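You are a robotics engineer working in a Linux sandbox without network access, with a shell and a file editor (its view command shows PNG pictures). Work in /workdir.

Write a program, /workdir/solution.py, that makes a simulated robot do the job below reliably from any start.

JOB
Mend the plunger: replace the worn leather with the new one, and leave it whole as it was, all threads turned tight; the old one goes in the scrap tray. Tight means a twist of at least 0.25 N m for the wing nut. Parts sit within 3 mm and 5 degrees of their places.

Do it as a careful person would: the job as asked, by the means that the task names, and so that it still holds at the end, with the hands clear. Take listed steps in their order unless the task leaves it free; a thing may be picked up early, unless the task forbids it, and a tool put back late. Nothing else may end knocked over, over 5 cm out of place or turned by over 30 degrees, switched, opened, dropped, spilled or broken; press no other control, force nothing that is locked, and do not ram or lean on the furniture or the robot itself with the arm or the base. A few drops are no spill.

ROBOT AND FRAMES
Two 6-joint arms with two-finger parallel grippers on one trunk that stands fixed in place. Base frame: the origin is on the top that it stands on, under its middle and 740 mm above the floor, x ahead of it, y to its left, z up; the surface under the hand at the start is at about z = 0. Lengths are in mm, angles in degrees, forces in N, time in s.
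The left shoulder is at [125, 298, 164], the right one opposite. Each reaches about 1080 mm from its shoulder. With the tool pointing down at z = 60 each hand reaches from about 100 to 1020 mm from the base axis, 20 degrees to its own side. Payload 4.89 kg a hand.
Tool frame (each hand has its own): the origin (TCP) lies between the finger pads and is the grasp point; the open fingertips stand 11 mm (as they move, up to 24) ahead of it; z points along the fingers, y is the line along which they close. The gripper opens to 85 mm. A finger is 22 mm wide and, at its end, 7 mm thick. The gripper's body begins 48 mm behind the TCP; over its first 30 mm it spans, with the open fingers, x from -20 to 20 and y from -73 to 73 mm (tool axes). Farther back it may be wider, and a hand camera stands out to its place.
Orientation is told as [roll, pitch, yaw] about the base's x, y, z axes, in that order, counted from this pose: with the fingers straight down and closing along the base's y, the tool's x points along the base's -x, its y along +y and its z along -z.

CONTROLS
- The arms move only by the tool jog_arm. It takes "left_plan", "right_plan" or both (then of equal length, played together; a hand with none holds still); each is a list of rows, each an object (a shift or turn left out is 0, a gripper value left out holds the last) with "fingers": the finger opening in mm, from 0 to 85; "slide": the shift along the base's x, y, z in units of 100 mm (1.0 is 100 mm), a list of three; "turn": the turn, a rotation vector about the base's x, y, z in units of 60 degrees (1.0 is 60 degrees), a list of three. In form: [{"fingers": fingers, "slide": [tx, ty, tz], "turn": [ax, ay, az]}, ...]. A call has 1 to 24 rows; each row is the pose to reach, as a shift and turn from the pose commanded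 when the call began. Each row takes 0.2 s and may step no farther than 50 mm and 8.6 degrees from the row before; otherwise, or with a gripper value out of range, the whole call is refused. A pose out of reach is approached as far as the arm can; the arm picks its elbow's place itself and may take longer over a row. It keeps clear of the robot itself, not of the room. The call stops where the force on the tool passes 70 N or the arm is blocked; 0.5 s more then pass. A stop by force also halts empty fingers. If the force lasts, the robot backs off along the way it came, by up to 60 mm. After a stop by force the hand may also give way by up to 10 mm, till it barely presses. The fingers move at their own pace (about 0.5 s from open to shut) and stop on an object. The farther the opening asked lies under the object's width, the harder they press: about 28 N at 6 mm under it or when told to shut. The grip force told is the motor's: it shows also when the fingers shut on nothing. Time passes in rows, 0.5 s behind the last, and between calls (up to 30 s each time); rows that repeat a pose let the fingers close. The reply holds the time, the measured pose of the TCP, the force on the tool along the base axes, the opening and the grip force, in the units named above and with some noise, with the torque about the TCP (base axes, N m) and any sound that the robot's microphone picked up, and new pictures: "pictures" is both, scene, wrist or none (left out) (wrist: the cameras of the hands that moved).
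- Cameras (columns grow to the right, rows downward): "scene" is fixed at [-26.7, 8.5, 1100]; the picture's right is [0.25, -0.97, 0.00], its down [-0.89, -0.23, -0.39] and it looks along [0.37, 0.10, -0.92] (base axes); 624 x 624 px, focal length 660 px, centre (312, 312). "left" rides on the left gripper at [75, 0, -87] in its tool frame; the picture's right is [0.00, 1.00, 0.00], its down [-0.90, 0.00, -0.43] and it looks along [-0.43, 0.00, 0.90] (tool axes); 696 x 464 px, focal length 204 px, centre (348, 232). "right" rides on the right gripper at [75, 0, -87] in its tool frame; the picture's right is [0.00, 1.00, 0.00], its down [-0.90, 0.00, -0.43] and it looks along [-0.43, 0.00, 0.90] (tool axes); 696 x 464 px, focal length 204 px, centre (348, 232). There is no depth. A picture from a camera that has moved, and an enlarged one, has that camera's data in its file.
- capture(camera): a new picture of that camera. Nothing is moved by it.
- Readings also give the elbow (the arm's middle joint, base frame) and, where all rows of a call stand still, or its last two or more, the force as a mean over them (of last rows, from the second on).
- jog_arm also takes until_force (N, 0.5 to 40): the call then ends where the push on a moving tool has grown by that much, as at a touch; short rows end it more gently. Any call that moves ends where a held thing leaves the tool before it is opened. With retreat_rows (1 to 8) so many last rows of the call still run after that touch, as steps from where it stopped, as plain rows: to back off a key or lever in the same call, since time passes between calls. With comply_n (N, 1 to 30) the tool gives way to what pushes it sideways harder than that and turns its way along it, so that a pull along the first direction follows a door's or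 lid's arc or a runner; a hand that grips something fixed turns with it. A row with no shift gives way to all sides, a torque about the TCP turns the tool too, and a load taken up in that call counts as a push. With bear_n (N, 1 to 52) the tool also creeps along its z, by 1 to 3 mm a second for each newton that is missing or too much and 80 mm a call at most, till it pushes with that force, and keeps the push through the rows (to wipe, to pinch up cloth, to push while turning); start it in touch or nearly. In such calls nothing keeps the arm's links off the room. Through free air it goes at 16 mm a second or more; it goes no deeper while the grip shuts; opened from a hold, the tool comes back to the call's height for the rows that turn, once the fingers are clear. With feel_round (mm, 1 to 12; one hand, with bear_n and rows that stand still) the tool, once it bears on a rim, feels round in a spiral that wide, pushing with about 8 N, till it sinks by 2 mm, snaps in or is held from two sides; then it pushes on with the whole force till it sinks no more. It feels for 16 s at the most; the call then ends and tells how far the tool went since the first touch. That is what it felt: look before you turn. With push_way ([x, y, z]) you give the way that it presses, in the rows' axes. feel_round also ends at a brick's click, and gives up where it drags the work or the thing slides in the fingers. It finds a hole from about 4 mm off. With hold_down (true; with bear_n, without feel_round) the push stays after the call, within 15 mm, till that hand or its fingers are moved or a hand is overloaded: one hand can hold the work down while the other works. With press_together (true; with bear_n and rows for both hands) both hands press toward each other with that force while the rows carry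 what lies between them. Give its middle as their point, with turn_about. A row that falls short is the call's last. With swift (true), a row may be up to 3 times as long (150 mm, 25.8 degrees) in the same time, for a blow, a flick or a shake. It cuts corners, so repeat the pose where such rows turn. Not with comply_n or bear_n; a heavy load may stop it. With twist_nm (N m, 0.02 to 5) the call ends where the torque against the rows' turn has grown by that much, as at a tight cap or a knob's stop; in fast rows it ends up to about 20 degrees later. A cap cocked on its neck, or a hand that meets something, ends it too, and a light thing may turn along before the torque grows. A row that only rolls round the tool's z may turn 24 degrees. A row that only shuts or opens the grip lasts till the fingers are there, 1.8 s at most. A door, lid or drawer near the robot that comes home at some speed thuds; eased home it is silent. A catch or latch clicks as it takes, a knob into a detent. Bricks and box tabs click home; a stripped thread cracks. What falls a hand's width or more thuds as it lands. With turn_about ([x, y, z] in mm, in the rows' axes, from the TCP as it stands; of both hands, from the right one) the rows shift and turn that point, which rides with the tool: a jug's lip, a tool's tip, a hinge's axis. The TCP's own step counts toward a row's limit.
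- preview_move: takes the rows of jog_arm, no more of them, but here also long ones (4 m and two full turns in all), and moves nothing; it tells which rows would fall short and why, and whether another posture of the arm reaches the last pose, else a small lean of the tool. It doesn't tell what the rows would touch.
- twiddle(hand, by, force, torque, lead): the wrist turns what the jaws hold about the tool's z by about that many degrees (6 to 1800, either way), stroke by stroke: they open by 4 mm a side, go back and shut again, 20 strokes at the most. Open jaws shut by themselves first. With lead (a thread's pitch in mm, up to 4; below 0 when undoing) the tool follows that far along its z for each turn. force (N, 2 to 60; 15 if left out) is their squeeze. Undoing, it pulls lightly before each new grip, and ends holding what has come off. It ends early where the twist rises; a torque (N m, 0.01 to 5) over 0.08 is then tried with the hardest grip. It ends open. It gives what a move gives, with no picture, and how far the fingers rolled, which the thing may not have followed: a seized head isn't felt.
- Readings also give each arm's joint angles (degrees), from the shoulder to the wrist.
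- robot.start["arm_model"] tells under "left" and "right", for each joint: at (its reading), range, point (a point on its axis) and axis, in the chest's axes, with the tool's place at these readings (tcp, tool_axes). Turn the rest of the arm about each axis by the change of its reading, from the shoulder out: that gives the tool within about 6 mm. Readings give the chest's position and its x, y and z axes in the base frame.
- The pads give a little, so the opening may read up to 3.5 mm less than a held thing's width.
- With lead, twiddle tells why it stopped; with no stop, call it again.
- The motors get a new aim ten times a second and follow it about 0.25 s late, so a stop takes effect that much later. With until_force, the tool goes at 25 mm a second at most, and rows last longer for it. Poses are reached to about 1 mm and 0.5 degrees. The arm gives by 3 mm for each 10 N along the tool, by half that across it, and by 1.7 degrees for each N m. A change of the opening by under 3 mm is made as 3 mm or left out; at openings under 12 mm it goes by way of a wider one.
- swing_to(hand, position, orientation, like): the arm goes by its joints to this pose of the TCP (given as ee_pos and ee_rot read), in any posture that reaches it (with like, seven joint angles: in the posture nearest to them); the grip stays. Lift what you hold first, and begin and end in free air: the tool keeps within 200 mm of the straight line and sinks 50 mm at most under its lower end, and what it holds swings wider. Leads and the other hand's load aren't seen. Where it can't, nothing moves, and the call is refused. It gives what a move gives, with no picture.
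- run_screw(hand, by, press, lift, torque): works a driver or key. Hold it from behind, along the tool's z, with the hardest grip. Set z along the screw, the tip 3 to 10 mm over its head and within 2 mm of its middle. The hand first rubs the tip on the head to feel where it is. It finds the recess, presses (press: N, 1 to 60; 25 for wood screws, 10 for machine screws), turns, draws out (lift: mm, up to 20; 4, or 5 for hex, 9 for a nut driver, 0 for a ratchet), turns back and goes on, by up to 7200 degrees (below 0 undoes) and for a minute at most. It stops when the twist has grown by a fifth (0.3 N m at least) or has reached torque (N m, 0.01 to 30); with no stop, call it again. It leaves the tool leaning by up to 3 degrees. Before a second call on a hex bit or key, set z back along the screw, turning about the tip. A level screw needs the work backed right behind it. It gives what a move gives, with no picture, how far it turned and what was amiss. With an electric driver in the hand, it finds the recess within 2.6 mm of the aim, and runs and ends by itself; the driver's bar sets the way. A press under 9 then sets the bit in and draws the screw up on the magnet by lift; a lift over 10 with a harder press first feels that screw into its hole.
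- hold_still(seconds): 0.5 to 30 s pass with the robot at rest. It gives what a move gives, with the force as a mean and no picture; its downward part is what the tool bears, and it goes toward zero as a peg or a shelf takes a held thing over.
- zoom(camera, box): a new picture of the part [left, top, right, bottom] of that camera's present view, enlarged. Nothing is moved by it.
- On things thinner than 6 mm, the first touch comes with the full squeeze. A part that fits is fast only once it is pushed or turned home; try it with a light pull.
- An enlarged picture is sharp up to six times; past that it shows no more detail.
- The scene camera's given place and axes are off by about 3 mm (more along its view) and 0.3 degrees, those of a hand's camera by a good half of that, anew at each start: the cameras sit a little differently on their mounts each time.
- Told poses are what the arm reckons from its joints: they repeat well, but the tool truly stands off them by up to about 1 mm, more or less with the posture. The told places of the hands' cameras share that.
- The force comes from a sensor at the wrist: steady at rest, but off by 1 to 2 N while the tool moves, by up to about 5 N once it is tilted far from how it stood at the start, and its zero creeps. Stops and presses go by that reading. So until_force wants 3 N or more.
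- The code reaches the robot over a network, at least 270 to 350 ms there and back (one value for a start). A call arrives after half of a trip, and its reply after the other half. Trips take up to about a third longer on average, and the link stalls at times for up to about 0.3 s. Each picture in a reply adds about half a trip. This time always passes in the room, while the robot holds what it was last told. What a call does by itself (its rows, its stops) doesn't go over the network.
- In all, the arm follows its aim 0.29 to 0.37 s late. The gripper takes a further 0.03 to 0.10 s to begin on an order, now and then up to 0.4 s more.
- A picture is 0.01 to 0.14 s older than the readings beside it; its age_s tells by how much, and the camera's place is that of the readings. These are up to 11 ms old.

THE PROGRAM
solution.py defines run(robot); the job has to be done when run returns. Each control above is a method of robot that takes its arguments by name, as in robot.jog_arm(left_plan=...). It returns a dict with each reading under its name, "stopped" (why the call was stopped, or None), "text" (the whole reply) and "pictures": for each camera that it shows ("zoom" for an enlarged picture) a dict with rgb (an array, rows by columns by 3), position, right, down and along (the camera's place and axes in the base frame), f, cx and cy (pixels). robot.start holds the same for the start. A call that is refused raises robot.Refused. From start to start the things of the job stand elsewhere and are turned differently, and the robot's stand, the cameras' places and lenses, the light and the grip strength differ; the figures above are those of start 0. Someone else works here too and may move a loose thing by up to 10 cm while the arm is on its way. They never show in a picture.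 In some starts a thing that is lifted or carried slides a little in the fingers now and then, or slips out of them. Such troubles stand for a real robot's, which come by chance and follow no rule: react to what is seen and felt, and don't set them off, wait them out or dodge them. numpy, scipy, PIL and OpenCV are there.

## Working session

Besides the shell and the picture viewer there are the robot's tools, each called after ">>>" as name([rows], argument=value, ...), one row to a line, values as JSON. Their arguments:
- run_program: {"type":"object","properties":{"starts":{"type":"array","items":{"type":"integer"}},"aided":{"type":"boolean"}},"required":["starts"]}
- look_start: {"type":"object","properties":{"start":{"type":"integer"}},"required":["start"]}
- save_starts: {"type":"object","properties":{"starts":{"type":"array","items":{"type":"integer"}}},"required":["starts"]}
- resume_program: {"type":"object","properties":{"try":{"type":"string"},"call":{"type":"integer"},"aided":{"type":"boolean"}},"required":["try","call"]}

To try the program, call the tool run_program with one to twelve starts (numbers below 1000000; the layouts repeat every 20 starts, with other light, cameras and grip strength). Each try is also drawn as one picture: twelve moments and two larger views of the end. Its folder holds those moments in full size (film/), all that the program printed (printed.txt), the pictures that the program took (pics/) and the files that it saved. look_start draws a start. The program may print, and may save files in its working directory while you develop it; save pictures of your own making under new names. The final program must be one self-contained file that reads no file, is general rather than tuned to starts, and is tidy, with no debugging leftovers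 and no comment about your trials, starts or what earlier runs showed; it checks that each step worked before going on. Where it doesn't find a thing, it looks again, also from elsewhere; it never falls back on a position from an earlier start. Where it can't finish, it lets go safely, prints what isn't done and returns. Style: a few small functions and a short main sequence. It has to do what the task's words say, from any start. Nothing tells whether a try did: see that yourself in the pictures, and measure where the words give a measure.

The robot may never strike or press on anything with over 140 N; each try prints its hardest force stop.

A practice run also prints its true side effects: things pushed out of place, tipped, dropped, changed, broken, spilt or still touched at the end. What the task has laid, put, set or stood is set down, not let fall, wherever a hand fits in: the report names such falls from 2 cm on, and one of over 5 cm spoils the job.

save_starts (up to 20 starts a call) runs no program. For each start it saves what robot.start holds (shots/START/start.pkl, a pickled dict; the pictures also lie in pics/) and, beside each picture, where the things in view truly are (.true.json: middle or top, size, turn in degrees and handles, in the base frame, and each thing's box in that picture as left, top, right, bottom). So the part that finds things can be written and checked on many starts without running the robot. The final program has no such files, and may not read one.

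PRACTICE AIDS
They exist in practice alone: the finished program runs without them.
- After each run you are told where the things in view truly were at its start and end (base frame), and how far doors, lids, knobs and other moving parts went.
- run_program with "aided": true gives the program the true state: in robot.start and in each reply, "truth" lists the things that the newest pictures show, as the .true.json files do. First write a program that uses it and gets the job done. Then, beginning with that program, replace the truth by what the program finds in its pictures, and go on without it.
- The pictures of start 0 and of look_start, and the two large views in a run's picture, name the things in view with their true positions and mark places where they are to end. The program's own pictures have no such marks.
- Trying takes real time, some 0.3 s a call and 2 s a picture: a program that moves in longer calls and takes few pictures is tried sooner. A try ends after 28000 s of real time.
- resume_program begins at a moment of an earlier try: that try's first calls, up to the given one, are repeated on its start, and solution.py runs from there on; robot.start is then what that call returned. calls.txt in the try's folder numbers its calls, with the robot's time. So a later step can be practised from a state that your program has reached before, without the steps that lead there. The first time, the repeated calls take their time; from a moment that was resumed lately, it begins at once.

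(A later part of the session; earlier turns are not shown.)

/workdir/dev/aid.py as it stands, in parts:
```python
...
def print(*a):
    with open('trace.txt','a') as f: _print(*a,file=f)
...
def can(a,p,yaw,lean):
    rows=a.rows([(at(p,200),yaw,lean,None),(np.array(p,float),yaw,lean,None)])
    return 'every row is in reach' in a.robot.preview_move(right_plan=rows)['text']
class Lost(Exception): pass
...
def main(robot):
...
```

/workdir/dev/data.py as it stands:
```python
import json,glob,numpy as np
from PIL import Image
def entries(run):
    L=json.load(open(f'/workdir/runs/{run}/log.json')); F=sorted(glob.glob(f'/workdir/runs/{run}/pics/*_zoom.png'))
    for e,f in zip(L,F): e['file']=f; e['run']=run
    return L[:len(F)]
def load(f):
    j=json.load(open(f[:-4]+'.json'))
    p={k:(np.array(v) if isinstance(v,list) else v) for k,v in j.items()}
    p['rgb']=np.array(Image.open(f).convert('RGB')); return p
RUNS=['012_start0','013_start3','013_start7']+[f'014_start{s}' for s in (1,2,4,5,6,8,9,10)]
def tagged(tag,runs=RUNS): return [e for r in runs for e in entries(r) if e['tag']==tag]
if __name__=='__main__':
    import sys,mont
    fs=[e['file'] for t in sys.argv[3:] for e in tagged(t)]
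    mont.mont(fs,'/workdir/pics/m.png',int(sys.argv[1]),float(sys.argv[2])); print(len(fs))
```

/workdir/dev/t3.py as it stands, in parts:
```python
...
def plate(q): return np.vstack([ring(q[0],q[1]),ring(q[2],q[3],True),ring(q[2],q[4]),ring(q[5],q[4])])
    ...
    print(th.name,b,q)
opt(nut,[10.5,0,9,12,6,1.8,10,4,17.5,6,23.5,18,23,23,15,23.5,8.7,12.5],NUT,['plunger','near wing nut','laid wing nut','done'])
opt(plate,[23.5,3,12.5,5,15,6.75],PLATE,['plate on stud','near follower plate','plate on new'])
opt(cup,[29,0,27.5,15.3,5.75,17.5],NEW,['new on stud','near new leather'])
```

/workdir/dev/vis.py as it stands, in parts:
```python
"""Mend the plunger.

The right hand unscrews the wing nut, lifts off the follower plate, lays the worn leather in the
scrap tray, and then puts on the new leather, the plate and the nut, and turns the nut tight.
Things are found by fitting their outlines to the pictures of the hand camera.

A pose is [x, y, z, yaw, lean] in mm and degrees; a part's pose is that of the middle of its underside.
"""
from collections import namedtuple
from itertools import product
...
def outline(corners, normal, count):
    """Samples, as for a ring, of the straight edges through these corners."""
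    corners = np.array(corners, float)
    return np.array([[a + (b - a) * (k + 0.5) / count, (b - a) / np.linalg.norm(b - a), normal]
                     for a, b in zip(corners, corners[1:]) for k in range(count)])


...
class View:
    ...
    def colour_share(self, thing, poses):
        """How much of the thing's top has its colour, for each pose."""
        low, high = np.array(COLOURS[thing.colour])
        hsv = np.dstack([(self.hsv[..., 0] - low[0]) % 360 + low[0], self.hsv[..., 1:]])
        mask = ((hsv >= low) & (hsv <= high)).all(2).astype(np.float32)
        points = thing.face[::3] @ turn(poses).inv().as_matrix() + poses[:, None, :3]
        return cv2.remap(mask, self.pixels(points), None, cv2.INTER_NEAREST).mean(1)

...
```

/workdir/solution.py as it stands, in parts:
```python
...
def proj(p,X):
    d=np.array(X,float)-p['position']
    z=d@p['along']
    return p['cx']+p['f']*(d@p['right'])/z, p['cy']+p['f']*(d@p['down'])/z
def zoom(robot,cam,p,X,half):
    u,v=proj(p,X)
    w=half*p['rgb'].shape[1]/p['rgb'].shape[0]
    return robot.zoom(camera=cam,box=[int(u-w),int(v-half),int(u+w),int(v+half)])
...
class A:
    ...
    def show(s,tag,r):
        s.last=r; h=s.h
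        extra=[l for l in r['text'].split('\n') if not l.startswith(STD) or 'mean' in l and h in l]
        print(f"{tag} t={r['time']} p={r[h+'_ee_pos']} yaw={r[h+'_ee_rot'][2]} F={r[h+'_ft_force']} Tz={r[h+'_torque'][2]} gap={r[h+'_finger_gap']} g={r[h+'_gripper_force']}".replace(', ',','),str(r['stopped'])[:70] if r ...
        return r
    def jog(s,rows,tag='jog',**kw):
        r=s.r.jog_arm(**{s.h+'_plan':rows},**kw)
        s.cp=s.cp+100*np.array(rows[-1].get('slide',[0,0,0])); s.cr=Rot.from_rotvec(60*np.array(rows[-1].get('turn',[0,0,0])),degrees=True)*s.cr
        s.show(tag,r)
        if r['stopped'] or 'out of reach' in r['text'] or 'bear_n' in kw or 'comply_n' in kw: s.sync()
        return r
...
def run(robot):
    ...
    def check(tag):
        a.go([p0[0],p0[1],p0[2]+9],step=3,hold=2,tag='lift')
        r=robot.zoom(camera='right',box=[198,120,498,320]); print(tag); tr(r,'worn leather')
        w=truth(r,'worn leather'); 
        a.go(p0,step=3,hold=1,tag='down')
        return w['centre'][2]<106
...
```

```bash
cd /workdir/dev && cat > main.py <<'E'
"""Mend the plunger.

The right hand unscrews the wing nut, lifts off the follower plate and lays the worn leather in the
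scrap tray; then it puts on the new leather, the plate and the nut, and turns the nut tight.
Things are found by fitting their outlines to the pictures of the hand's camera. Each step begins
with a look, so that after a setback it can simply be begun again.

A pose is [x, y, z, yaw, lean] in mm and degrees. A thing's pose is that of the middle of its underside.
"""
from collections import namedtuple
from itertools import product

import cv2
import numpy as np
from scipy.spatial import cKDTree
from scipy.spatial.transform import Rotation

UP = np.array([0.0, 0.0, 1.0])
FINGERS_DOWN = np.diag([-1.0, 1.0, -1.0])
HOVER, CLEAR, HIGH = 146, 170, 310      # heights: just over the stud, over the plunger, over the leaflet
TRAY_FLOOR = 4
PITCH = 1.5
TIGHT = 0.45                            # N m, well over the 0.25 that is asked
TRIES = 6
PARKING_PATH = [(380, 690, 420, 27, 0), (170, 825, 420, 62, 0), (-97, 809, 420, 100, 0)]
TILES = [np.array(tile, float) for tile in product((230, 490, -30), (0, -340, 340))]
HAND_BULK = np.array([(x, y, 80) for x in (-20, 20) for y in (-73, -35, 0, 35, 73)]
                     + [(x, y, 110) for x in (-100, -60) for y in (-25, 25)], float)


class Setback(Exception):
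    """A step did not work this time."""


def turn(pose):
    return Rotation.from_euler("ZY", np.asarray(pose)[..., 3:], degrees=True)


def pose_at(place, z, yaw=0.0, lean=0.0):
    return np.array([place[0], place[1], z, yaw, lean], float)


def above(pose, height):
    return pose + [0, 0, height, 0, 0]


def grid(reach, step):
    """All offsets within plus and minus reach, a step apart."""
    axes = [np.arange(-n, n + 1) * s for n, s in zip(np.ceil(np.divide(reach, step)), step)]
    return np.stack(np.meshgrid(*axes, indexing="ij"), -1).reshape(-1, len(axes))


# ------------------------------------------------------------------ the things

def ring(radius, z, wall=False):
    """Samples of a round edge: point, tangent, and the normal of the face on which the edge shows."""
    angle = np.radians(np.arange(0, 360, 10))
    out = np.stack([np.cos(angle), np.sin(angle), 0 * angle], 1)
    return np.stack([radius * out + z * UP, np.cross(UP, out), out if wall else UP + 0 * out], 1)


def outline(corners, normal, count):
    """Samples, as for a ring, of the straight edges through these corners."""
    corners = np.array(corners, float)
    return np.array([[a + (b - a) * (k + 0.5) / count, (b - a) / np.linalg.norm(b - a), normal]
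                     for a, b in zip(corners, corners[1:]) for k in range(count)])


def wings():
    profile = [(11, 4), (18.5, 6), (23, 17.5), (23.2, 23.1), (14.6, 23.6), (8.9, 13.2)]
    edges = []
    for face, side in product((-1, 1), repeat=2):
        corners = [(1.85 * face, side * r, z) for r, z in profile]
        edges += [outline(corners[:4], (face, 0, 0), 4), outline(corners[3:], UP, 5)]
    return np.vstack(edges)


def raised(edges, z):
    return edges + [z * UP, 0 * UP, 0 * UP]


CUP = np.vstack([ring(29, 0, True), ring(27.5, 15.5), ring(5.7, 17.2)])
DISC = np.vstack([ring(23.5, 2.9), ring(12.5, 5.1, True), ring(12.5, 15), ring(6.7, 15)])
HUB = np.vstack([ring(10.5, 0, True), ring(9, 12), ring(5.9, 12)])
RIM = outline([(55, 65, 28), (-55, 65, 28), (-55, -65, 28), (55, -65, 28), (55, 65, 28)], UP, 20)
STACK = np.vstack([raised(CUP[:72], -17), DISC[:72], raised(HUB, 15)])

# face: radius and height of a circle that shows the colour; seat: the thing's height on the plunger;
# depth: how far under the TCP its underside is held; opening, squeeze: of the fingers, to take it
Thing = namedtuple("Thing", "name edges colour face radius seat depth opening squeeze", defaults=[0] * 4)
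NUT = Thing("wing nut", np.vstack([HUB, wings()]), "grey", (7.5, 12), 23.5, 126, 31, 60, 38)
PLATE = Thing("follower plate", DISC, "brass", (19, 4), 23.5, 111, 29.5, 40, 15)
WORN = Thing("worn leather", CUP, "black", (25.5, 16), 29, 94, 23, 72, 48)
NEW = Thing("new leather", CUP, "tan", (25.5, 16), 29, 94, 23.5, 74, 52)
PLUNGER = Thing("plunger", STACK, "brass", (19, 4), 23.5, 111)
TRAY = Thing("scrap tray", RIM, "red", (45, 10), 55)

# lowest and highest hue, saturation and brightness (the table's is 1)
COLOURS = {"grey": ((0, 0, 0.45), (360, 0.3, 9)), "black": ((0, 0, 0), (360, 0.6, 0.7)),
           "brass": ((34, 0.4, 0.3), (60, 1, 9)), "tan": ((17, 0.4, 0.3), (36, 1, 9)),
           "red": ((-20, 0.4, 0.3), (14, 1, 9))}


# ------------------------------------------------------------------ seeing

class View:
    """A picture of the hand's camera, made ready for fitting outlines to it."""

    def __init__(self, picture, shift, grey):
        self.eye = picture["position"] + shift
        self.axes = np.array([picture[key] for key in ("right", "down", "along")])
        self.f, self.centre = picture["f"], np.array([picture["cx"], picture["cy"]]) - 0.5
        rgb = (picture["rgb"] / grey).astype(np.float32)
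        self.hsv = cv2.cvtColor(cv2.GaussianBlur(rgb, (0, 0), 1.5), cv2.COLOR_RGB2HSV)
        smooth = cv2.GaussianBlur(np.sqrt(rgb), (0, 0), 1)
        gx, gy = cv2.Sobel(smooth, -1, 1, 0), cv2.Sobel(smooth, -1, 0, 1)
        self.contrast = (gx * gx + gy * gy).sum(2)
        scale = cv2.GaussianBlur(self.contrast, (0, 0), 2.5) + 0.5 * self.contrast + 0.006
        self.edges = np.dstack([(gy * gy - gx * gx).sum(2), (-2 * gx * gy).sum(2)]) / scale[..., None]

    def pixels(self, points):
        seen = (points - self.eye) @ self.axes.T
        return (self.centre + self.f * seen[..., :2] / np.maximum(seen[..., 2:], 1)).astype(np.float32)

    def shows(self, mask, points):
        """Whether each point lies in the picture and on the mask."""
        at = np.clip(np.round(self.pixels(points)).astype(int) + 1, 0, np.add(mask.shape[::-1], 1))
        return np.pad(mask, 1)[at[..., 1], at[..., 0]]

    def coloured(self, colour):
        low, high = np.array(COLOURS[colour])
        hsv = np.dstack([(self.hsv[..., 0] - low[0]) % 360 + low[0], self.hsv[..., 1:]])
        return ((hsv >= low) & (hsv <= high)).all(2)

    def colour_share(self, thing, poses):
        """How much of the thing's top has its colour, for each pose."""
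        points = ring(*thing.face)[::3, 0] @ turn(poses).inv().as_matrix() + poses[:, None, :3]
        return self.shows(self.coloured(thing.colour), points).mean(1)

    def match(self, edges, poses, blur):
        """How well the picture's edges, blurred by so many mm, follow these edges, for each pose."""
        pixels_per_mm = self.f / np.linalg.norm(poses[:, :3].mean(0) - self.eye)
        image = cv2.GaussianBlur(self.edges, (0, 0), max(blur * pixels_per_mm, 0.1))
        scores = []
        for chunk in np.array_split(poses, len(poses) // 1000 + 1):
            points, tangents, normals = edges.swapaxes(0, 1)[:, None] @ turn(chunk).inv().as_matrix()
            points += chunk[:, None, :3]
            facing = ((self.eye - points) * normals).sum(2) > 0
            at = self.pixels(points)
            dx, dy = np.moveaxis(self.pixels(points + 0.5 * tangents) - at, 2, 0)
            found = cv2.remap(image, at, None, cv2.INTER_LINEAR)
            along = (found[..., 0] * (dx * dx - dy * dy) + found[..., 1] * 2 * dx * dy) / (dx * dx + dy * dy + 1e-6)
            scores.append((along * facing).sum(1) / np.maximum(facing.sum(1), 1))
        return np.concatenate(scores)

    def fit(self, thing, guess, reach):
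        """The best pose within reach of the guess (along the guess's own axes), and its score."""
        step = np.array([1, 1, 1, 5, 5]) * thing.radius / 20
        offsets = grid(reach, step)
        for _ in range(6):
            poses = guess + np.hstack([turn(guess * [0, 0, 0, 1, 0]).apply(offsets[:, :3]), offsets[:, 3:]])
            scores = self.match(thing.edges, poses, step[0] / 2)
            step = step / 2
            offsets = offsets[np.argsort(-scores)[:8], None] + grid(np.sign(reach) * step, step)
            offsets = np.unique(offsets.reshape(-1, 5).round(4), axis=0)
        return poses[scores.argmax()], scores.max()

    def locate(self, thing, guess, reach, least=0.45):
        """The thing's pose near the guess, or None if it isn't there."""
        pose, score = self.fit(thing, guess, reach)
        return pose if score >= least and self.colour_share(thing, pose[None])[0] >= 0.3 else None

    def candidates(self, thing, centre):
        """The three likeliest poses of the thing in a wide area around the centre."""
        step = thing.radius / 11
        poses = centre + grid((170, 240, 0, 0, 0), (step, step, 1, 1, 1))
        share = self.colour_share(thing, poses)
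        poses, share = poses[share >= 0.5], share[share >= 0.5]
        found = []
        if len(poses):
            scores = self.match(HUB if thing is NUT else thing.edges, poses, step / 2) + 0.2 * share
            while len(found) < 3 and scores.max() > 0.2:
                found.append(poses[scores.argmax()])
                scores[np.linalg.norm(poses - found[-1], axis=1) < thing.radius] = 0
        return found

    def room(self, points):
        """The distance from each point on the table to the nearest place that isn't seen to be bare."""
        bare = self.coloured("grey") & (cv2.dilate(self.contrast, np.ones((3, 3))) < 0.2)
        table = points.mean(0) * [1, 1, 0] + grid((200, 200, 0), (2, 2, 1))
        return cKDTree(table[~self.shows(bare, table), :2]).query(points[:, :2])[0]


# ------------------------------------------------------------------ moving

class Hand:
    """An arm with its camera. Moves take its working point, the underside of what it holds, to a pose."""

    def __init__(self, robot, side):
        self.robot, self.side, self.reply = robot, side, robot.start
        self.place, self.facing = self.measured()           # the TCP, as commanded
        self.offset, self.tilt = -30 * UP, 0.0              # the working point, in the hand's axes
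        self.load = None
        self.lens, self.lens_from = robot.start["pictures"][side], self.measured()
        self.lens_error, self.grey = np.zeros(3), None

    def read(self, name):
        return np.array(self.reply[f"{self.side}_{name}"], float)

    def measured(self):
        return self.read("ee_pos"), Rotation.from_euler("xyz", self.read("ee_rot"), degrees=True)

    @property
    def pose(self):
        yaw, lean, _ = self.facing.as_euler("ZYX", degrees=True)
        return np.array([*self.place + self.facing.apply(self.offset), (yaw + 135) % 360 - 135, lean + self.tilt])

    def prepare(self, thing, lean=0.0):
        """Sets the working point to where the thing's underside will be in a grip with this lean."""
        leaning = turn([0, 0, 0, 0, lean])
        pads = thing.depth - 14 + 0.1 * abs(lean)
        self.offset, self.tilt = -14 * UP - leaning.inv().apply(pads * UP), -lean

    def plan(self, poses):
        """The rows that lead through these poses, and the TCP's place and rotation in the last."""
        facings = turn(poses - [0, 0, 0, 0, self.tilt])
        places = poses[:, :3] - facings.apply(self.offset)
        turns = (facings * self.facing.inv()).as_rotvec(degrees=True)
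        rows = [{"slide": (s / 100).tolist(), "turn": (t / 60).tolist()} for s, t in zip(places - self.place, turns)]
        return {f"{self.side}_plan": rows}, (places[-1], facings[-1])

    def reaches(self, pose):
        rows, _ = self.plan(np.array([above(pose, CLEAR), pose]))
        return "every row is in reach" in self.robot.preview_move(**rows)["text"]

    def move(self, goal, step=40, degrees=8, **guard):
        """Goes straight to the pose, by so many mm and degrees a row. False if the guard stopped it."""
        way = goal - self.pose
        count = int(np.ceil(max(np.linalg.norm(way[:3]) / step, np.linalg.norm(way[3:]) / degrees, 1)))
        path = np.vstack([np.linspace(self.pose, goal, count + 1)[1:], goal])
        for poses in np.array_split(path, (len(path) + 21) // 22):
            rows, end = self.plan(poses)
            self.reply = self.robot.jog_arm(**rows, **guard)
            stopped = self.reply["stopped"] or ""
            short = "out of reach" in self.reply["text"]
            adrift = np.linalg.norm(self.read("ft_force")) < 3 and np.linalg.norm(self.read("ee_pos") - end[0]) > 0.9
            self.place, self.facing = self.measured() if stopped or short or adrift or "bear_n" in guard else end
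            if "left the tool" in stopped:
                raise Setback("a part slipped out of the fingers")
            if stopped and guard:
                return False
            if stopped or short and np.linalg.norm(self.pose - poses[-1]) > 8:
                raise Setback(f"the {self.side} arm did not get where it was sent")
        return True

    def travel(self, goal):
        """Goes up, across and down to the pose."""
        level = max(self.pose[2], goal[2], CLEAR)
        for pose, step in ((self.pose, 25), (goal, 40)):
            if np.abs(above(pose, level - pose[2]) - self.pose).max() > 2:
                self.move(above(pose, level - pose[2]), step)
        if level > goal[2] + 1:
            self.move(goal, 20)

    def grip(self, opening):
        self.reply = self.robot.jog_arm(**{f"{self.side}_plan": [{"fingers": opening}] * 2})
        return self.read("finger_gap")

    def let_go(self, opening):
        self.grip(opening)
        self.load, self.offset, self.tilt = None, -30 * UP, 0.0

    def look(self, pose, radius):
        """An enlarged picture that shows about that radius around the pose."""
        (place, facing), (first_place, first_facing), lens = self.measured(), self.lens_from, self.lens
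        ray = (first_facing * facing.inv()).apply(pose[:3] + 10 * UP - place) + first_place - lens["position"]
        distance = max(ray @ lens["along"], 1)
        size = np.array(lens["rgb"].shape[1::-1])
        half = np.round(np.clip(2 * lens["f"] * radius / distance / size[1], 1 / 6, 1) * size / 2)
        middle = np.array([lens["cx"], lens["cy"]]) + lens["f"] / distance * np.array([lens["right"], lens["down"]]) @ ray
        middle = np.clip(np.round(middle), half, size - half)
        box = [int(edge) for edge in (*middle - half, *middle + half)]
        picture = self.robot.zoom(camera=self.side, box=box)["pictures"]["zoom"]
        if self.grey is None:
            self.grey = np.median(picture["rgb"].reshape(-1, 3), axis=0)
        return View(picture, facing.apply(self.lens_error), self.grey)

    def inspect(self, thing, guess, height=0):
        """The pose of a thing that lies near the guess, or None."""
        spread = 0.25 * thing.radius
        reach = (spread, spread, height, 90 if thing in (NUT, TRAY) else 0, 0)
        return self.look(guess, 1.7 * thing.radius + 8).locate(thing, guess, reach)

    def check_load(self):
        """Sees how the load sits in the fingers, and sets the working point by it."""
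        thing = self.load
        squash = min(1.0, (self.read("finger_gap") + 0.5) / 58) if thing is NEW else 1.0
        shape = thing._replace(edges=thing.edges * [1, squash, 1])
        seen = self.look(self.pose, 48).locate(shape, self.pose, (7, 1, 7, 0, 18), least=0.35)
        if seen is None:
            raise Setback(f"the {thing.name} is not in the fingers as it should be")
        place, facing = self.measured()
        self.offset = facing.inv().apply(seen[:3] - place)
        askew = seen[4] - self.pose[4]
        self.tilt += askew if abs(askew) > 3 else 0


# ------------------------------------------------------------------ the job

class Job:
    def __init__(self, robot):
        self.robot, self.hand = robot, Hand(robot, "right")
        self.axis = None        # of the plunger
        self.last_seen = {}

    def vantage(self, place):
        """Takes the camera high over the place, as near as the arm easily gets."""
        self.hand.travel(pose_at(np.clip(place[:2] + [75, 0], (240, -200), (480, 300)), HIGH))

    def find(self, thing, z=0):
        """Searches the table for the thing, from where it was last seen outward; two viewpoints must agree."""
        last = self.last_seen.get(thing.name, TILES[0])[:2]
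        tiles = [last] + sorted((t for t in TILES if np.linalg.norm(t - last) > 30), key=lambda t: np.linalg.norm(t - last))
        for aside, tile in product(((0, -50), (60, 90)), tiles):
            self.vantage(tile + aside)
            view = self.hand.look(pose_at(tile, z), 190)
            seen = [self.hand.inspect(thing, guess) for guess in view.candidates(thing, pose_at(tile, z))]
            for guess in (pose for pose in seen if pose is not None):
                self.vantage(guess)
                pose = self.hand.inspect(thing, guess)
                if pose is not None:
                    self.last_seen[thing.name] = pose
                    return pose
        raise Setback(f"the {thing.name} is nowhere to be seen")

    def confirm(self, thing, guess, height=0):
        pose = self.hand.inspect(thing, guess, height)
        if pose is None:
            raise Setback(f"the {thing.name} is not where it should be")
        self.last_seen[thing.name] = pose
        return pose

    def on_stud(self, thing):
        """The part's pose on the plunger, or None if it isn't there."""
        self.hand.travel(pose_at(self.axis, 158))
        guess = pose_at(self.axis, thing.seat + 5)
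        reach = (0, 0, 7, 90, 0) if thing is NUT else (1, 1, 7, 0, 0)
        return self.hand.look(guess, 48).locate(thing, guess, reach, least=0.4)

    def free_spot(self):
        """A place on the bare table, within reach and clear of the plunger."""
        for wish in ((20, 125), (20, -135), (0, 260), (0, -220)):
            wish = pose_at(self.axis + wish, 0)
            self.vantage(wish)
            spots = wish + grid((90, 40, 0, 0, 0), (5, 5, 1, 1, 1))
            spots = spots[np.abs(spots[:, 1] - self.axis[1]) >= 115]
            room = self.hand.look(wish, 170).room(spots[:, :3])
            best = np.argmax(np.minimum(room, 52) - 0.05 * np.linalg.norm(spots - wish, axis=1))
            if room[best] >= 42 and self.hand.reaches(spots[best]):
                return spots[best]
        raise Setback("there is no free place on the table")

    def grasps(self, thing, pose):
        """The ways (yaw, lean) to grip a part on the table, those with room for the hand first."""
        yaws = range(-90, 151, 30) if thing is not NUT else {(pose[3] + k) % 180 - k for k in (30, 110)}
        ways = np.array(list(product(yaws, (0, 15, 25, 35))), float)
        facings = turn(np.pad(ways, ((0, 0), (3, 0))))
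        view = self.hand.look(pose, 120)
        room = np.min([view.room(pose[:3] + facings.apply([0, side * (thing.opening / 2 + 14), 0])) for side in (-1, 1)], 0)
        bulk = HAND_BULK @ facings.inv().as_matrix() + pose[:3]
        clearance = np.linalg.norm(bulk[..., :2] - self.axis, axis=2).min(1)
        cost = np.maximum(10 - room, 0) + np.maximum(55 - clearance, 0) + np.abs(ways[:, 0]) / 60 + ways[:, 1] / 5
        return ways[np.argsort(cost)]

    def grasp(self, thing, pose):
        """Lowers the open fingers around the part and closes them."""
        self.hand.grip(thing.opening)
        self.hand.travel(above(pose, 32))
        if not self.hand.move(pose, 4, until_force=10):
            raise Setback(f"something is in the way of the fingers at the {thing.name}")
        self.hand.grip(thing.squeeze)

    def lift(self, thing):
        self.hand.load = thing
        self.hand.move(above(self.hand.pose, max(HOVER - self.hand.pose[2], 15) if self.hand.pose[2] > 80 else 30), 5)
        self.hand.travel(above(self.hand.pose, max(CLEAR - self.hand.pose[2], 0)))
        self.hand.check_load()

    def pick_up(self, thing):
        """Finds a part on the table and lifts it."""
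        hand = self.hand
        pose = self.find(thing)
        hand.grip(thing.opening)
        for yaw, lean in self.grasps(thing, pose):
            hand.prepare(thing, lean)
            if hand.reaches(pose_at(pose, 0, yaw)):
                break
        else:
            raise Setback(f"the {thing.name} is out of reach")
        hand.travel(pose_at(pose, 36, yaw))
        pose = self.confirm(thing, pose, 4)
        if thing is NUT:
            yaw += (pose[3] - yaw + 90) % 180 - 90
        self.grasp(thing, pose_at(pose, TRAY_FLOOR if pose[2] > 2.5 else 0, yaw))
        self.lift(thing)

    def set_down(self, spot):
        """Lowers the load till it touches, lets go, and sees that it lies there."""
        hand, thing = self.hand, self.hand.load
        hand.travel(above(spot, 36))
        hand.check_load()
        hand.move(above(spot, -8), 2, until_force=3)
        if hand.pose[2] > spot[2] + 5:
            raise Setback(f"something is in the way under the {thing.name}")
        hand.let_go(thing.opening)
        hand.move(above(spot, 60), 15)
        self.confirm(thing, spot)

    def half_turns(self, nut, end):
        """Turns the nut by its wing tips, toward the yaw 180 (off) or 0 (on), till it resists.

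        Yields after each stroke, with the nut still in the grip.
        """
        hand = self.hand
        hand.prepare(NUT)
        hand.grip(NUT.opening)
        z, yaw = nut[2], (nut[3] + 10 * (end > 0) - 10 * (end == 0)) % 180 - 10 * (end > 0) + 10 * (end == 0)
        hand.move(pose_at(self.axis, 158, yaw))
        for _ in range(18):
            hand.move(pose_at(self.axis, z, yaw), 10, 20)
            z += PITCH * (end - yaw) / 360
            if hand.grip(NUT.squeeze) < 44 or not hand.move(pose_at(self.axis, z + (end > 0), end), degrees=10, twist_nm=0.13):
                break
            yield
            hand.grip(NUT.opening)
            yaw = 180 - end
        hand.let_go(NUT.opening)

    def grip_hub(self, nut, least_yaw):
        """Grips the nut across its hub, so that the fingers' edges can bear on the wings."""
        hand = self.hand
        hand.grip(NUT.opening)
        yaw = (nut[3] + 90 - least_yaw) % 180 + least_yaw
        hand.move(pose_at(self.axis, 158, yaw))
        hand.move(pose_at(self.axis, nut[2] - 2, yaw), 10)
        hand.grip(8)

    def unscrew(self, nut):
        """Takes the nut off the stud."""
        hand = self.hand
        self.grip_hub(nut, -80)
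        hand.move(hand.pose + [0, 0, 0.3, 90, 0])
        hand.let_go(NUT.opening)
        hand.move(above(hand.pose, 34), 15)
        for _ in self.half_turns(self.confirm(NUT, nut, 3), 180):
            if hand.move(above(hand.pose, 7), 1, until_force=5):
                return
        raise Setback("the wing nut did not come off")

    def free_plate(self):
        """Raises the gripped plate a little; if the worn leather clings to it, twists it loose on the plunger."""
        hand, seated = self.hand, self.hand.pose
        for press in (5, 8, 12, None):
            hand.move(above(seated, 9), 3)
            guess = pose_at(self.axis, WORN.seat + 4)
            leather = hand.look(guess, 48).locate(WORN, guess, (0, 0, 7, 0, 0), least=0.25)
            if leather is None or leather[2] < guess[2]:
                return
            hand.move(seated, 3)
            if press:
                for twist in (0, 15, -15, 0):
                    hand.move(seated + [0, 0, -press, twist, 0], 2, 4)
        raise Setback("the worn leather clings to the follower plate")

    def take(self, thing):
        """Takes the part into the hand, from the plunger or from the table."""
        pose = self.on_stud(thing)
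        if pose is None:
            return self.pick_up(thing)
        if thing is NUT:
            self.unscrew(pose)
        else:
            self.hand.prepare(thing)
            self.grasp(thing, pose)
            if thing is PLATE:
                self.free_plate()
        self.last_seen[thing.name] = pose
        self.lift(thing)

    def lower_onto_stud(self, yaw, force):
        hand = self.hand
        hand.travel(pose_at(self.axis, CLEAR, yaw))
        for _ in range(2):
            hand.check_load()
            hand.move(pose_at(self.axis, HOVER, yaw), 10)
        hand.move(pose_at(self.axis, hand.load.seat - 5, yaw), 1.5, until_force=force)

    def catch_thread(self):
        """Gives the nut half a turn under a light push; True if it then holds against a pull."""
        hand = self.hand
        hand.move(pose_at(self.axis, hand.pose[2], hand.pose[3] - 168), bear_n=5)
        resting = hand.pose
        if hand.move(above(resting, 8), 1, until_force=9):
            return False
        hand.move(resting)
        return True

    # The steps

    def clear_left_arm(self):
        left = Hand(self.robot, "left")
        for pose in PARKING_PATH:
            left.move(np.array(pose, float))

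    def survey(self):
        """Finds the plunger's axis; two opposite views of it also tell how the camera sits on its mount."""
        hand = self.hand
        hand.grip(NUT.opening)
        guess, seen = self.find(PLUNGER, PLUNGER.seat), []
        for yaw in (180, 0):
            hand.travel(pose_at(guess, 158, yaw))
            seen.append(self.confirm(PLUNGER, guess, 5))
        middle = np.mean(seen, axis=0)
        self.axis = middle[:2]
        hand.lens_error = np.array([*self.axis - seen[1][:2], PLUNGER.seat - middle[2]])

    def lay_aside(self, thing):
        self.take(thing)
        self.set_down(self.free_spot())

    def scrap(self, thing):
        self.take(thing)
        tray = self.find(TRAY)
        self.hand.travel(pose_at(tray[:2] + [30, 0], 70))
        self.set_down(pose_at(self.confirm(TRAY, tray), TRAY_FLOOR))

    def put_on(self, thing):
        """Puts the part on the plunger: a leather or the plate down on its seat, the nut into the thread."""
        hand = self.hand
        pose = self.on_stud(thing)
        if pose is not None and (thing is NUT or pose[2] < thing.seat + 2):
            return
        self.take(thing)
        for force in (4, 6, 9):
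            self.lower_onto_stud(180 if thing is NUT else hand.pose[3], force)
            if self.catch_thread() if thing is NUT else hand.pose[2] < thing.seat + 3:
                break
        else:
            raise Setback(f"the {thing.name} does not go onto the stud")
        hand.let_go(thing.opening)
        pose = self.on_stud(thing)
        if pose is None or thing is not NUT and pose[2] > thing.seat + 2:
            raise Setback(f"the {thing.name} does not sit on the plunger")

    def run_down(self):
        """Turns the nut down the thread till it meets the plate."""
        self.put_on(NUT)
        before = self.on_stud(NUT)
        for _ in self.half_turns(before, 0):
            pass
        after = self.on_stud(NUT)
        if after is None or after[2] > NUT.seat + 1.5:
            if after is not None and after[2] > before[2] - 0.5:
                self.take(NUT)
            raise Setback("the wing nut did not run down the thread")

    def tighten(self):
        hand = self.hand
        nut = self.on_stud(NUT)
        if nut is None:
            raise Setback("the wing nut is not on the plunger")
        self.grip_hub(nut, 15)
        zero = hand.read("torque")[2]
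        hand.move(hand.pose - [0, 0, 0, 70, 0], degrees=2.5, twist_nm=0.2)
        for _ in range(25):
            twist = hand.read("torque")[2] - max(zero, 0) * 0
            if twist >= TIGHT:
                hand.move(hand.pose + [0, 0, 0, 2, 0])
                return hand.let_go(NUT.opening)
            hand.move(hand.pose - [0, 0, 0, np.clip(6 * (TIGHT - twist), 0.8, 2), 0])
        raise Setback("the wing nut did not come tight")

    def check_plunger(self):
        for thing in (NEW, PLATE, NUT):
            pose = self.on_stud(thing)
            if pose is None or abs(pose[2] - thing.seat) > 2.5:
                raise Setback(f"the {thing.name} is not in its place")

    def check_tray(self):
        if np.linalg.norm(self.find(WORN, TRAY_FLOOR)[:2] - self.find(TRAY)[:2]) > 35:
            self.scrap(WORN)

    def recover(self):
        """Ends with an empty hand, well over the table; what it still carries is set down."""
        hand = self.hand
        if hand.load and hand.read("gripper_force") > 2:
            self.set_down(self.free_spot())
        hand.let_go(min(float(hand.read("finger_gap")) + 20, 85))
        hand.travel(pose_at(hand.pose, max(hand.pose[2], CLEAR), *hand.pose[3:]))

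    def persist(self, step, *things):
        """Tries a step till it has worked; returns None then, else what went wrong last."""
        for _ in range(TRIES):
            try:
                return step(*things)
            except (Setback, self.robot.Refused) as setback:
                trouble = setback
            for _ in range(3):
                try:
                    self.recover()
                    break
                except (Setback, self.robot.Refused):
                    continue
        return trouble


def run(robot):
    job = Job(robot)
    steps = [("clear the left arm away", job.clear_left_arm),
             ("find the plunger", job.survey),
             ("take off the wing nut", job.lay_aside, NUT),
             ("take off the follower plate", job.lay_aside, PLATE),
             ("put the worn leather in the scrap tray", job.scrap, WORN),
             ("put on the new leather", job.put_on, NEW),
             ("put on the follower plate", job.put_on, PLATE),
             ("screw on the wing nut", job.run_down),
             ("turn the wing nut tight", job.tighten),
             ("check the plunger", job.check_plunger),
             ("check the scrap tray", job.check_tray)]
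    for done, (_, *step) in enumerate(steps):
        trouble = job.persist(*step)
        if trouble:
            print(f"Stopped, as {trouble}. Not done: " + "; ".join(what for what, *_ in steps[done:]) + ".")
            return
    print("The plunger is mended.")
E
cat > dbg.py <<'E'


# ======================= development only
import json as _json, time as _time
np.set_printoptions(precision=1, suppress=True, linewidth=220)
_T = {}; _LOG = []; _N = [0]
def _w(*a):
    with open('trace.txt', 'a') as f: print(*a, file=f)
class _Spy:
    def __init__(s, r): s.r = r; s.start = r.start; s.Refused = r.Refused
    def __getattr__(s, k):
        def call(**kw):
            _N[0] += 1
            try: r = getattr(s.r, k)(**kw)
            except s.r.Refused as e: _w(_N[0], 'REFUSED', k, str(e)[:200]); print('REFUSED', str(e)[:150]); raise
            if k == 'jog_arm':
                h = 'right' if 'right_plan' in kw else 'left'; rows = kw[h + '_plan']
                o = {a: b for a, b in kw.items() if 'plan' not in a}
                if 'fingers' in rows[0]: o['f'] = rows[0]['fingers']
                ex = [l[:90] for l in r['text'].split('\n') if not l.startswith(('time', 'left_', 'right_', 'chest', 'right joints', 'left joints', 'head'))]
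                _w(f"{_N[0]} t={r['time']} n={len(rows)} {o or ''} p={r[h+'_ee_pos']} r={r[h+'_ee_rot']} F={r[h+'_ft_force']} Tz={r[h+'_torque'][2]} gap={r[h+'_finger_gap']} g={r[h+'_gripper_force']}".replace(', ', ','), *ex)
                s.last = r
            if k == 'zoom':
                _T.clear(); _T.update({a['name']: a for a in r.get('truth', [])}); _LOG.append(dict(call=_N[0], truth=dict(_T), rot=getattr(s,'last',r).get('right_ee_rot')))
                _json.dump(_LOG, open('log.json', 'w'))
            if k == 'preview_move': _w(_N[0], 'preview', r['text'][:100].replace('\n', ' '))
            return r
        return call
_loc = View.locate
def _locate(s, thing, guess, reach, least=0.45):
    fit = s.fit; got = []
    s.fit = lambda *a: (got.append(fit(*a)), got[0])[1]
    r = _loc(s, thing, guess, reach, least); del s.fit
    t = _T.get('follower plate' if thing.name == 'plunger' else thing.name)
    _w(f"{_N[0]} pic{len(_LOG)} SEE {thing.name} {'yes' if r is not None else 'NO'} {got[0][0]} s={got[0][1]:.2f}/{least} c={s.colour_share(thing, got[0][0][None])[0]:.2f}", *(['true', t.get('centre'), t.get('yaw'), 'tilt', t.get('tilt')] if t else []))
    return r
View.locate = _locate
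_init = Setback.__init__
def _sinit(s, m): _init(s, m); _w('SETBACK', m); print('setback', _N[0], m)
Setback.__init__ = _sinit
_per = Job.persist
def _persist(s, step, *things):
    _w('STEP', step.__name__, *[t.name for t in things], 'axis', s.axis, 'lens', s.hand.lens_error, 'grey', s.hand.grey)
    return _per(s, step, *things)
Job.persist = _persist
_run = run
def run(robot): _run(_Spy(robot))
E
cat > mk.sh <<'E'
#!/bin/sh
cat /workdir/dev/main.py /workdir/dev/dbg.py $1 > /workdir/solution.py
E
chmod +x mk.sh; grep -h '^grip52' ../runs/01[234]*/trace.txt | cut -c60-
cat > t4.py <<'E'
from main import *
from data import *
import pickle,time
np.set_printoptions(precision=1,suppress=True,linewidth=200)
C=pickle.load(open('cal.pkl','rb'))
GREY={r:np.median(load(tagged('survey',[r])[0]['file'])['rgb'][:250,150:550].reshape(-1,3),0) for r in RUNS}
def view(e):
    R=Rotation.from_euler('xyz',e['rot'],degrees=True).as_matrix()@FINGERS_DOWN
    return View(load(e['file']),R@C[e['run']][2:5],GREY[e['run']])
if __name__=='__main__':
  for tag,th,z in (('high wing nut',NUT,0),('high follower plate',PLATE,0),('high new leather',NEW,0),('tray',TRAY,0),('survey',PLUNGER,111),('survey',NEW,0),('survey',TRAY,0),('high wing nut',WORN,4)):
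    out=[];t0=time.time()
    for e in tagged(tag):
        t=e['truth'].get('follower plate' if th is PLUNGER else th.name)
        if not t: continue
        v=view(e); c=v.candidates(th,pose_at(np.array(t['centre'][:2])+[31,-43],z))
        out.append([(int(np.linalg.norm(p[:2]-t['centre'][:2])),int(100*v.fit(th,p,(th.radius/4,th.radius/4,0,90*(th in (NUT,TRAY)),0))[1])) for p in c])
    print(tag,th.name,out,f'{(time.time()-t0)/len(out):.1f}s')
  for tag in ('plunger','plate on stud','worn on stud','bare','new on stud','plate on new','done'):
    o=[]
    for th in (NUT,PLATE,WORN,NEW):
        R=[]
        for e in tagged(tag)[-8:]:
            v=view(e); p,s=v.fit(th,pose_at(C[e['run']],th.seat+5),(0,0,7,90,0) if th is NUT else (1,1,7,0,0)); R.append([s,v.colour_share(th,p[None])[0],p[2]-th.seat])
        R=np.array(R); o.append(f"{th.name[:4]} s{R[:,0].min():.2f}-{R[:,0].max():.2f} c{R[:,1].min():.1f}-{R[:,1].max():.1f} z{R[:,2].min():.1f}..{R[:,2].max():.1f}")
    print(tag.ljust(14),' | '.join(o))
E
python t4.py
```

```text
6,-1.0,4.9] Tz=0.03 gap=54.4 g=10.0
0.7,-0.3,2.5] Tz=-0.01 gap=54.9 g=10.6
0.6,0.0,2.8] Tz=0.07 gap=55.5 g=8.0
.8,0.8,2.0] Tz=0.01 gap=54.8 g=6.8
0.5,0.5,0.2] Tz=0.02 gap=54.8 g=7.9
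.4,1.1,1.5] Tz=0.02 gap=54.8 g=10.8
high wing nut wing nut [[(1, 66), (231, 27), (206, 23)], [(2, 62), (233, 23), (265, 25)], [(2, 62), (231, 27), (140, 20)], [(1, 68), (131, 25), (211, 28)], [(1, 57), (222, 22), (283, 21)], [(1, 67), (127, 26), (311, 33)], [(2, 59), (180, 17), (233, 21)], [(1, 67), (211, 29), (155, 26)]] 0.9s
high follower plate follower plate [[(1, 93)], [(2, 99)], [(1, 93)], [(3, 95)], [(1, 93)], [(1, 90)], [(1, 95)], [(1, 93)], [(2, 90)], [(2, 92)]] 0.1s
high new leather new leather [[(1, 102)], [(1, 107)], [(1, 100)], [(1, 104)], [(1, 100)], [(1, 97)], [(2, 100)], [(2, 99)], [(1, 94)]] 0.1s
tray scrap tray [[(2, 80), (53, 27), (57, 25)], [(2, 80), (53, 30), (57, 29)], [(2, 74), (53, 25), (57, 24)], [(2, 75), (58, 27), (56, 20)], [(2, 76), (53, 24), (56, 24)], [(2, 72), (63, 22), (57, 26)], [(2, 79), (63, 23), (57, 26)], [(2, 75), (58, 24), (56, 25)], [(2, 74), (58, 22), (56, 19)]] 0.2s
survey plunger [[(1, 49)], [(2, 51)], [(2, 51), (22, 12)], [(2, 49), (25, 15)], [(2, 53)], [(1, 41)], [(1, 47)], [(1, 55)], [(3, 48)], [(1, 47), (80, 36)], [(1, 49)]] 0.1s
survey new leather [[(1, 94)], [(1, 92)], [(1, 91)], [(1, 94)], [(3, 93)], [(1, 90)], [(1, 87)], [(2, 91)], [(2, 87)], [(1, 88)], [(1, 91)]] 0.1s
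survey scrap tray [[(5, 89), (52, 31), (51, 29)], [(3, 85), (58, 28), (62, 19)], [(5, 79), (52, 30), (58, 28)], [(3, 84), (58, 27), (52, 26)], [(3, 84), (52, 29), (58, 27)], [(6, 76), (58, 24), (52, 20)], [(3, 78), (58, 21), (52, 24)]] 0.2s
high wing nut worn leather [[(1, 102), (228, 26), (227, 21)], [(1, 99), (231, 24), (227, 19)], [(3, 102), (223, 21), (224, 20)], [(2, 101), (227, 23), (225, 20)], [(1, 79), (225, 25), (56, 21)], [(2, 85), (225, 26), (222, 30)], [(2, 98), (224, 21), (225, 19)], [(1, 96), (223, 24), (225, 19)]] 0.2s
plunger        wing s0.61-0.83 c1.0-1.0 z-0.6..-0.0 | foll s0.45-0.57 c0.5-0.9 z0.4..0.8 | worn s0.38-0.54 c0.7-0.8 z-3.7..-0.3 | new  s0.38-0.54 c0.0-0.3 z-3.7..-0.3
plate on stud  wing s0.13-0.17 c0.2-0.2 z-2.0..-1.1 | foll s0.67-0.81 c0.9-0.9 z-0.1..0.6 | worn s0.51-0.58 c0.8-0.8 z-1.0..0.2 | new  s0.51-0.58 c0.0-0.1 z-1.0..0.2
worn on stud   wing s0.08-0.16 c0.2-0.7 z-3.2..-1.4 | foll s0.14-0.19 c0.0-0.0 z-0.2..4.5 | worn s0.24-0.78 c0.4-1.0 z-0.3..9.9 | new  s0.24-0.78 c0.0-0.0 z-0.3..9.9
bare           wing s0.11-0.15 c0.2-0.3 z-3.2..-1.9 | foll s0.15-0.18 c0.0-0.0 z0.2..4.6 | worn s0.24-0.28 c0.4-0.6 z7.2..11.4 | new  s0.24-0.28 c0.0-0.0 z7.2..11.4
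new on stud    wing s0.11-0.13 c0.2-0.2 z-3.2..1.6 | foll s0.16-0.20 c0.0-0.1 z2.0..9.7 | worn s0.73-0.81 c0.0-0.0 z-0.3..0.2 | new  s0.73-0.81 c0.9-1.0 z-0.3..0.2
plate on new   wing s0.11-0.14 c0.2-0.2 z-3.2..-1.2 | foll s0.68-0.79 c0.9-1.0 z-0.6..0.0 | worn s0.51-0.60 c0.0-0.0 z-0.4..0.2 | new  s0.51-0.60 c0.8-1.0 z-0.4..0.2
done           wing s0.59-0.74 c1.0-1.0 z-0.8..0.2 | foll s0.44-0.51 c0.8-0.8 z-0.3..0.3 | worn s0.48-0.58 c0.0-0.1 z-0.6..0.2 | new  s0.48-0.58 c0.7-0.9 z-0.6..0.2
```

```bash
cd /workdir/dev && sed -i 's/reach, least=0.45):/reach, least=0.4):/; s/guess, reach, least=0.4)$/guess, reach, least=0.33)/; s/29, 94, 23.5, 74, 52/29, 94, 25, 74, 52/' main.py && sed -i 's/least=0.45/least=0.4/' dbg.py && grep -n 'least=' main.py && cat > t5.py <<'E'
from t4 import *
ims=[]
for e in tagged('high follower plate')[:9]:
    v=view(e); bare=v.coloured("grey") & (cv2.dilate(v.contrast, np.ones((3, 3))) < 0.2)
    im=load(e['file'])['rgb'].copy(); im[~bare]=im[~bare]//2+np.array([0,110,0],np.uint8); ims.append(cv2.resize(im,None,fx=.7,fy=.7))
Image.fromarray(np.vstack([np.hstack(ims[i:i+3]) for i in (0,3,6)])).save('/workdir/pics/m.png')
E
python t5.py; ./mk.sh
```

```text
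168:    def locate(self, thing, guess, reach, least=0.4):
299:        seen = self.look(self.pose, 48).locate(shape, self.pose, (7, 1, 7, 0, 18), least=0.35)
348:        return self.hand.look(guess, 48).locate(thing, guess, reach, least=0.33)
466:            leather = hand.look(guess, 48).locate(WORN, guess, (0, 0, 7, 0, 0), least=0.25)
```

View /workdir/pics/m.png

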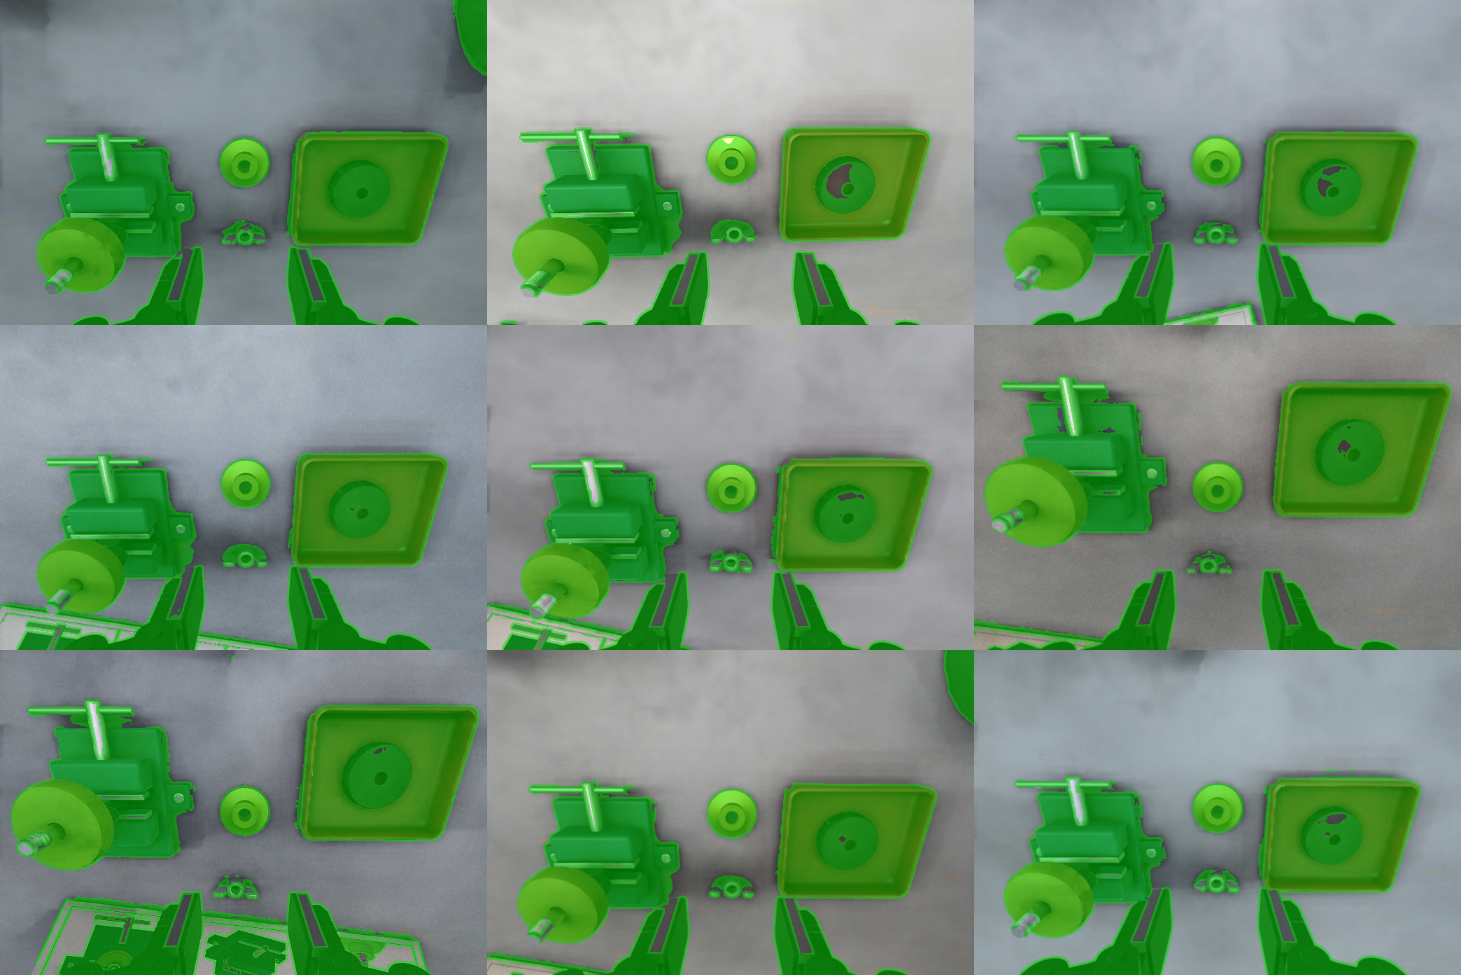

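>>> run_program(starts=[2,19,13], aided=true)

```text
start 2: the program ran to its end; ended at 1047 s after 519 calls; force stops 0; side effects: none; picture: runs/019_start2/film.png
truly, at the start (base frame, mm): new leather middle [321.0, -54.0, 9.0], turned 50.0 degrees; follower plate middle [205.0, 0.0, 119.0], turned -90.0 degrees; wing nut middle [205.0, 0.0, 138.0], turned -90.0 degrees; worn leather middle [205.0, 0.0, 103.0], turned -90.0 degrees; scrap top [185.0, 240.0, 4.0], turned -90.0 degrees; leaflet middle [540.0, -28.0, 133.0], turned -77.0 degrees; scrap tray middle [185.0, 240.0, 14.0], turned -90.0 degrees
truly, at the end (base frame, mm): new leather middle [204.0, 0.0, 103.0], turned 50.0 degrees; follower plate middle [205.0, 1.0, 119.0], turned -92.0 degrees; wing nut middle [205.0, 0.0, 139.0], turned 73.0 degrees; worn leather middle [185.0, 239.0, 13.0], turned -92.0 degrees; scrap top [185.0, 240.0, 4.0], turned -90.0 degrees; scrap tray middle [185.0, 240.0, 14.0], turned -90.0 degrees
setback 56 a part slipped out of the fingers
setback 105 a part slipped out of the fingers
setback 316 the wing nut is not in the fingers as it should be
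setback 362 the wing nut is not in the fingers as it should be
The plunger is mended.

start 19: the program ran to its end; ended at 810 s after 415 calls; force stops 0; side effects: none; picture: runs/019_start19/film.png
truly, at the start (base frame, mm): new leather middle [315.0, -100.0, 9.0], turned -170.0 degrees; follower plate middle [205.0, -100.0, 119.0], turned -90.0 degrees; wing nut middle [205.0, -100.0, 138.0], turned -90.0 degrees; worn leather middle [205.0, -100.0, 103.0], turned -90.0 degrees; scrap top [185.0, 140.0, 4.0], turned -90.0 degrees; leaflet middle [505.0, -86.0, 133.0], turned -80.0 degrees
truly, at the end (base frame, mm): new leather middle [206.0, -100.0, 103.0], turned -171.0 degrees; follower plate middle [205.0, -100.0, 119.0], turned -90.0 degrees; wing nut middle [205.0, -100.0, 139.0], turned 80.0 degrees; worn leather middle [185.0, 142.0, 13.0], turned -90.0 degrees; scrap top [185.0, 140.0, 4.0], turned -90.0 degrees; scrap tray middle [185.0, 140.0, 14.0], turned -90.0 degrees; leaflet middle [505.0, -86.0, 133.0], turned -80.0 degrees
setback 190 the new leather is not where it should be
The plunger is mended.

start 13: the program ran to its end; ended at 667 s after 397 calls; force stops 0; side effects: none; picture: runs/019_start13/film.png
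truly, at the start (base frame, mm): new leather middle [144.0, -223.0, 9.0], turned 84.0 degrees; follower plate middle [155.0, 0.0, 119.0], turned -90.0 degrees; wing nut middle [155.0, 0.0, 138.0], turned -90.0 degrees; worn leather middle [155.0, 0.0, 103.0], turned -90.0 degrees; scrap top [135.0, 240.0, 4.0], turned -90.0 degrees; leaflet middle [418.0, 123.0, 133.0], turned -71.0 degrees; grease tin middle [590.0, -480.0, 25.0], turned -90.0 degrees
truly, at the end (base frame, mm): new leather middle [144.0, -223.0, 9.0], turned 84.0 degrees; follower plate middle [155.0, 0.0, 119.0], turned -90.0 degrees; wing nut middle [323.0, -70.0, 9.0], turned -114.0 degrees; worn leather middle [155.0, 0.0, 103.0], turned -90.0 degrees; leaflet middle [418.0, 123.0, 133.0], turned -71.0 degrees
setback 70 a part slipped out of the fingers
setback 125 the wing nut is not in the fingers as it should be
setback 132 the wing nut is not in the fingers as it should be
setback 139 the wing nut is not in the fingers as it should be
setback 146 the wing nut is not in the fingers as it should be
setback 197 the right arm did not get where it was sent
setback 203 the wing nut is not in the fingers as it should be
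setback 210 the wing nut is not in the fingers as it should be
setback 217 the wing nut is not in the fingers as it should be
setback 268 the right arm did not get where it was sent
setback 274 the wing nut is not in the fingers as it should be
setback 281 the wing nut is not in the fingers as it should be
setback 288 the wing nut is not in the fingers as it should be
setback 339 the right arm did not get where it was sent
setback 344 a part slipped out of the fingers
setback 396 the right arm did not get where it was sent
Stopped, as the right arm did not get where it was sent. Not done: take off the wing nut; take off the follower plate; put the worn leather in the scrap tray; put on the new leather; put on the follower plate; screw on the wing nut; turn the wing nut tight; check the plunger; check the scrap tray.
```

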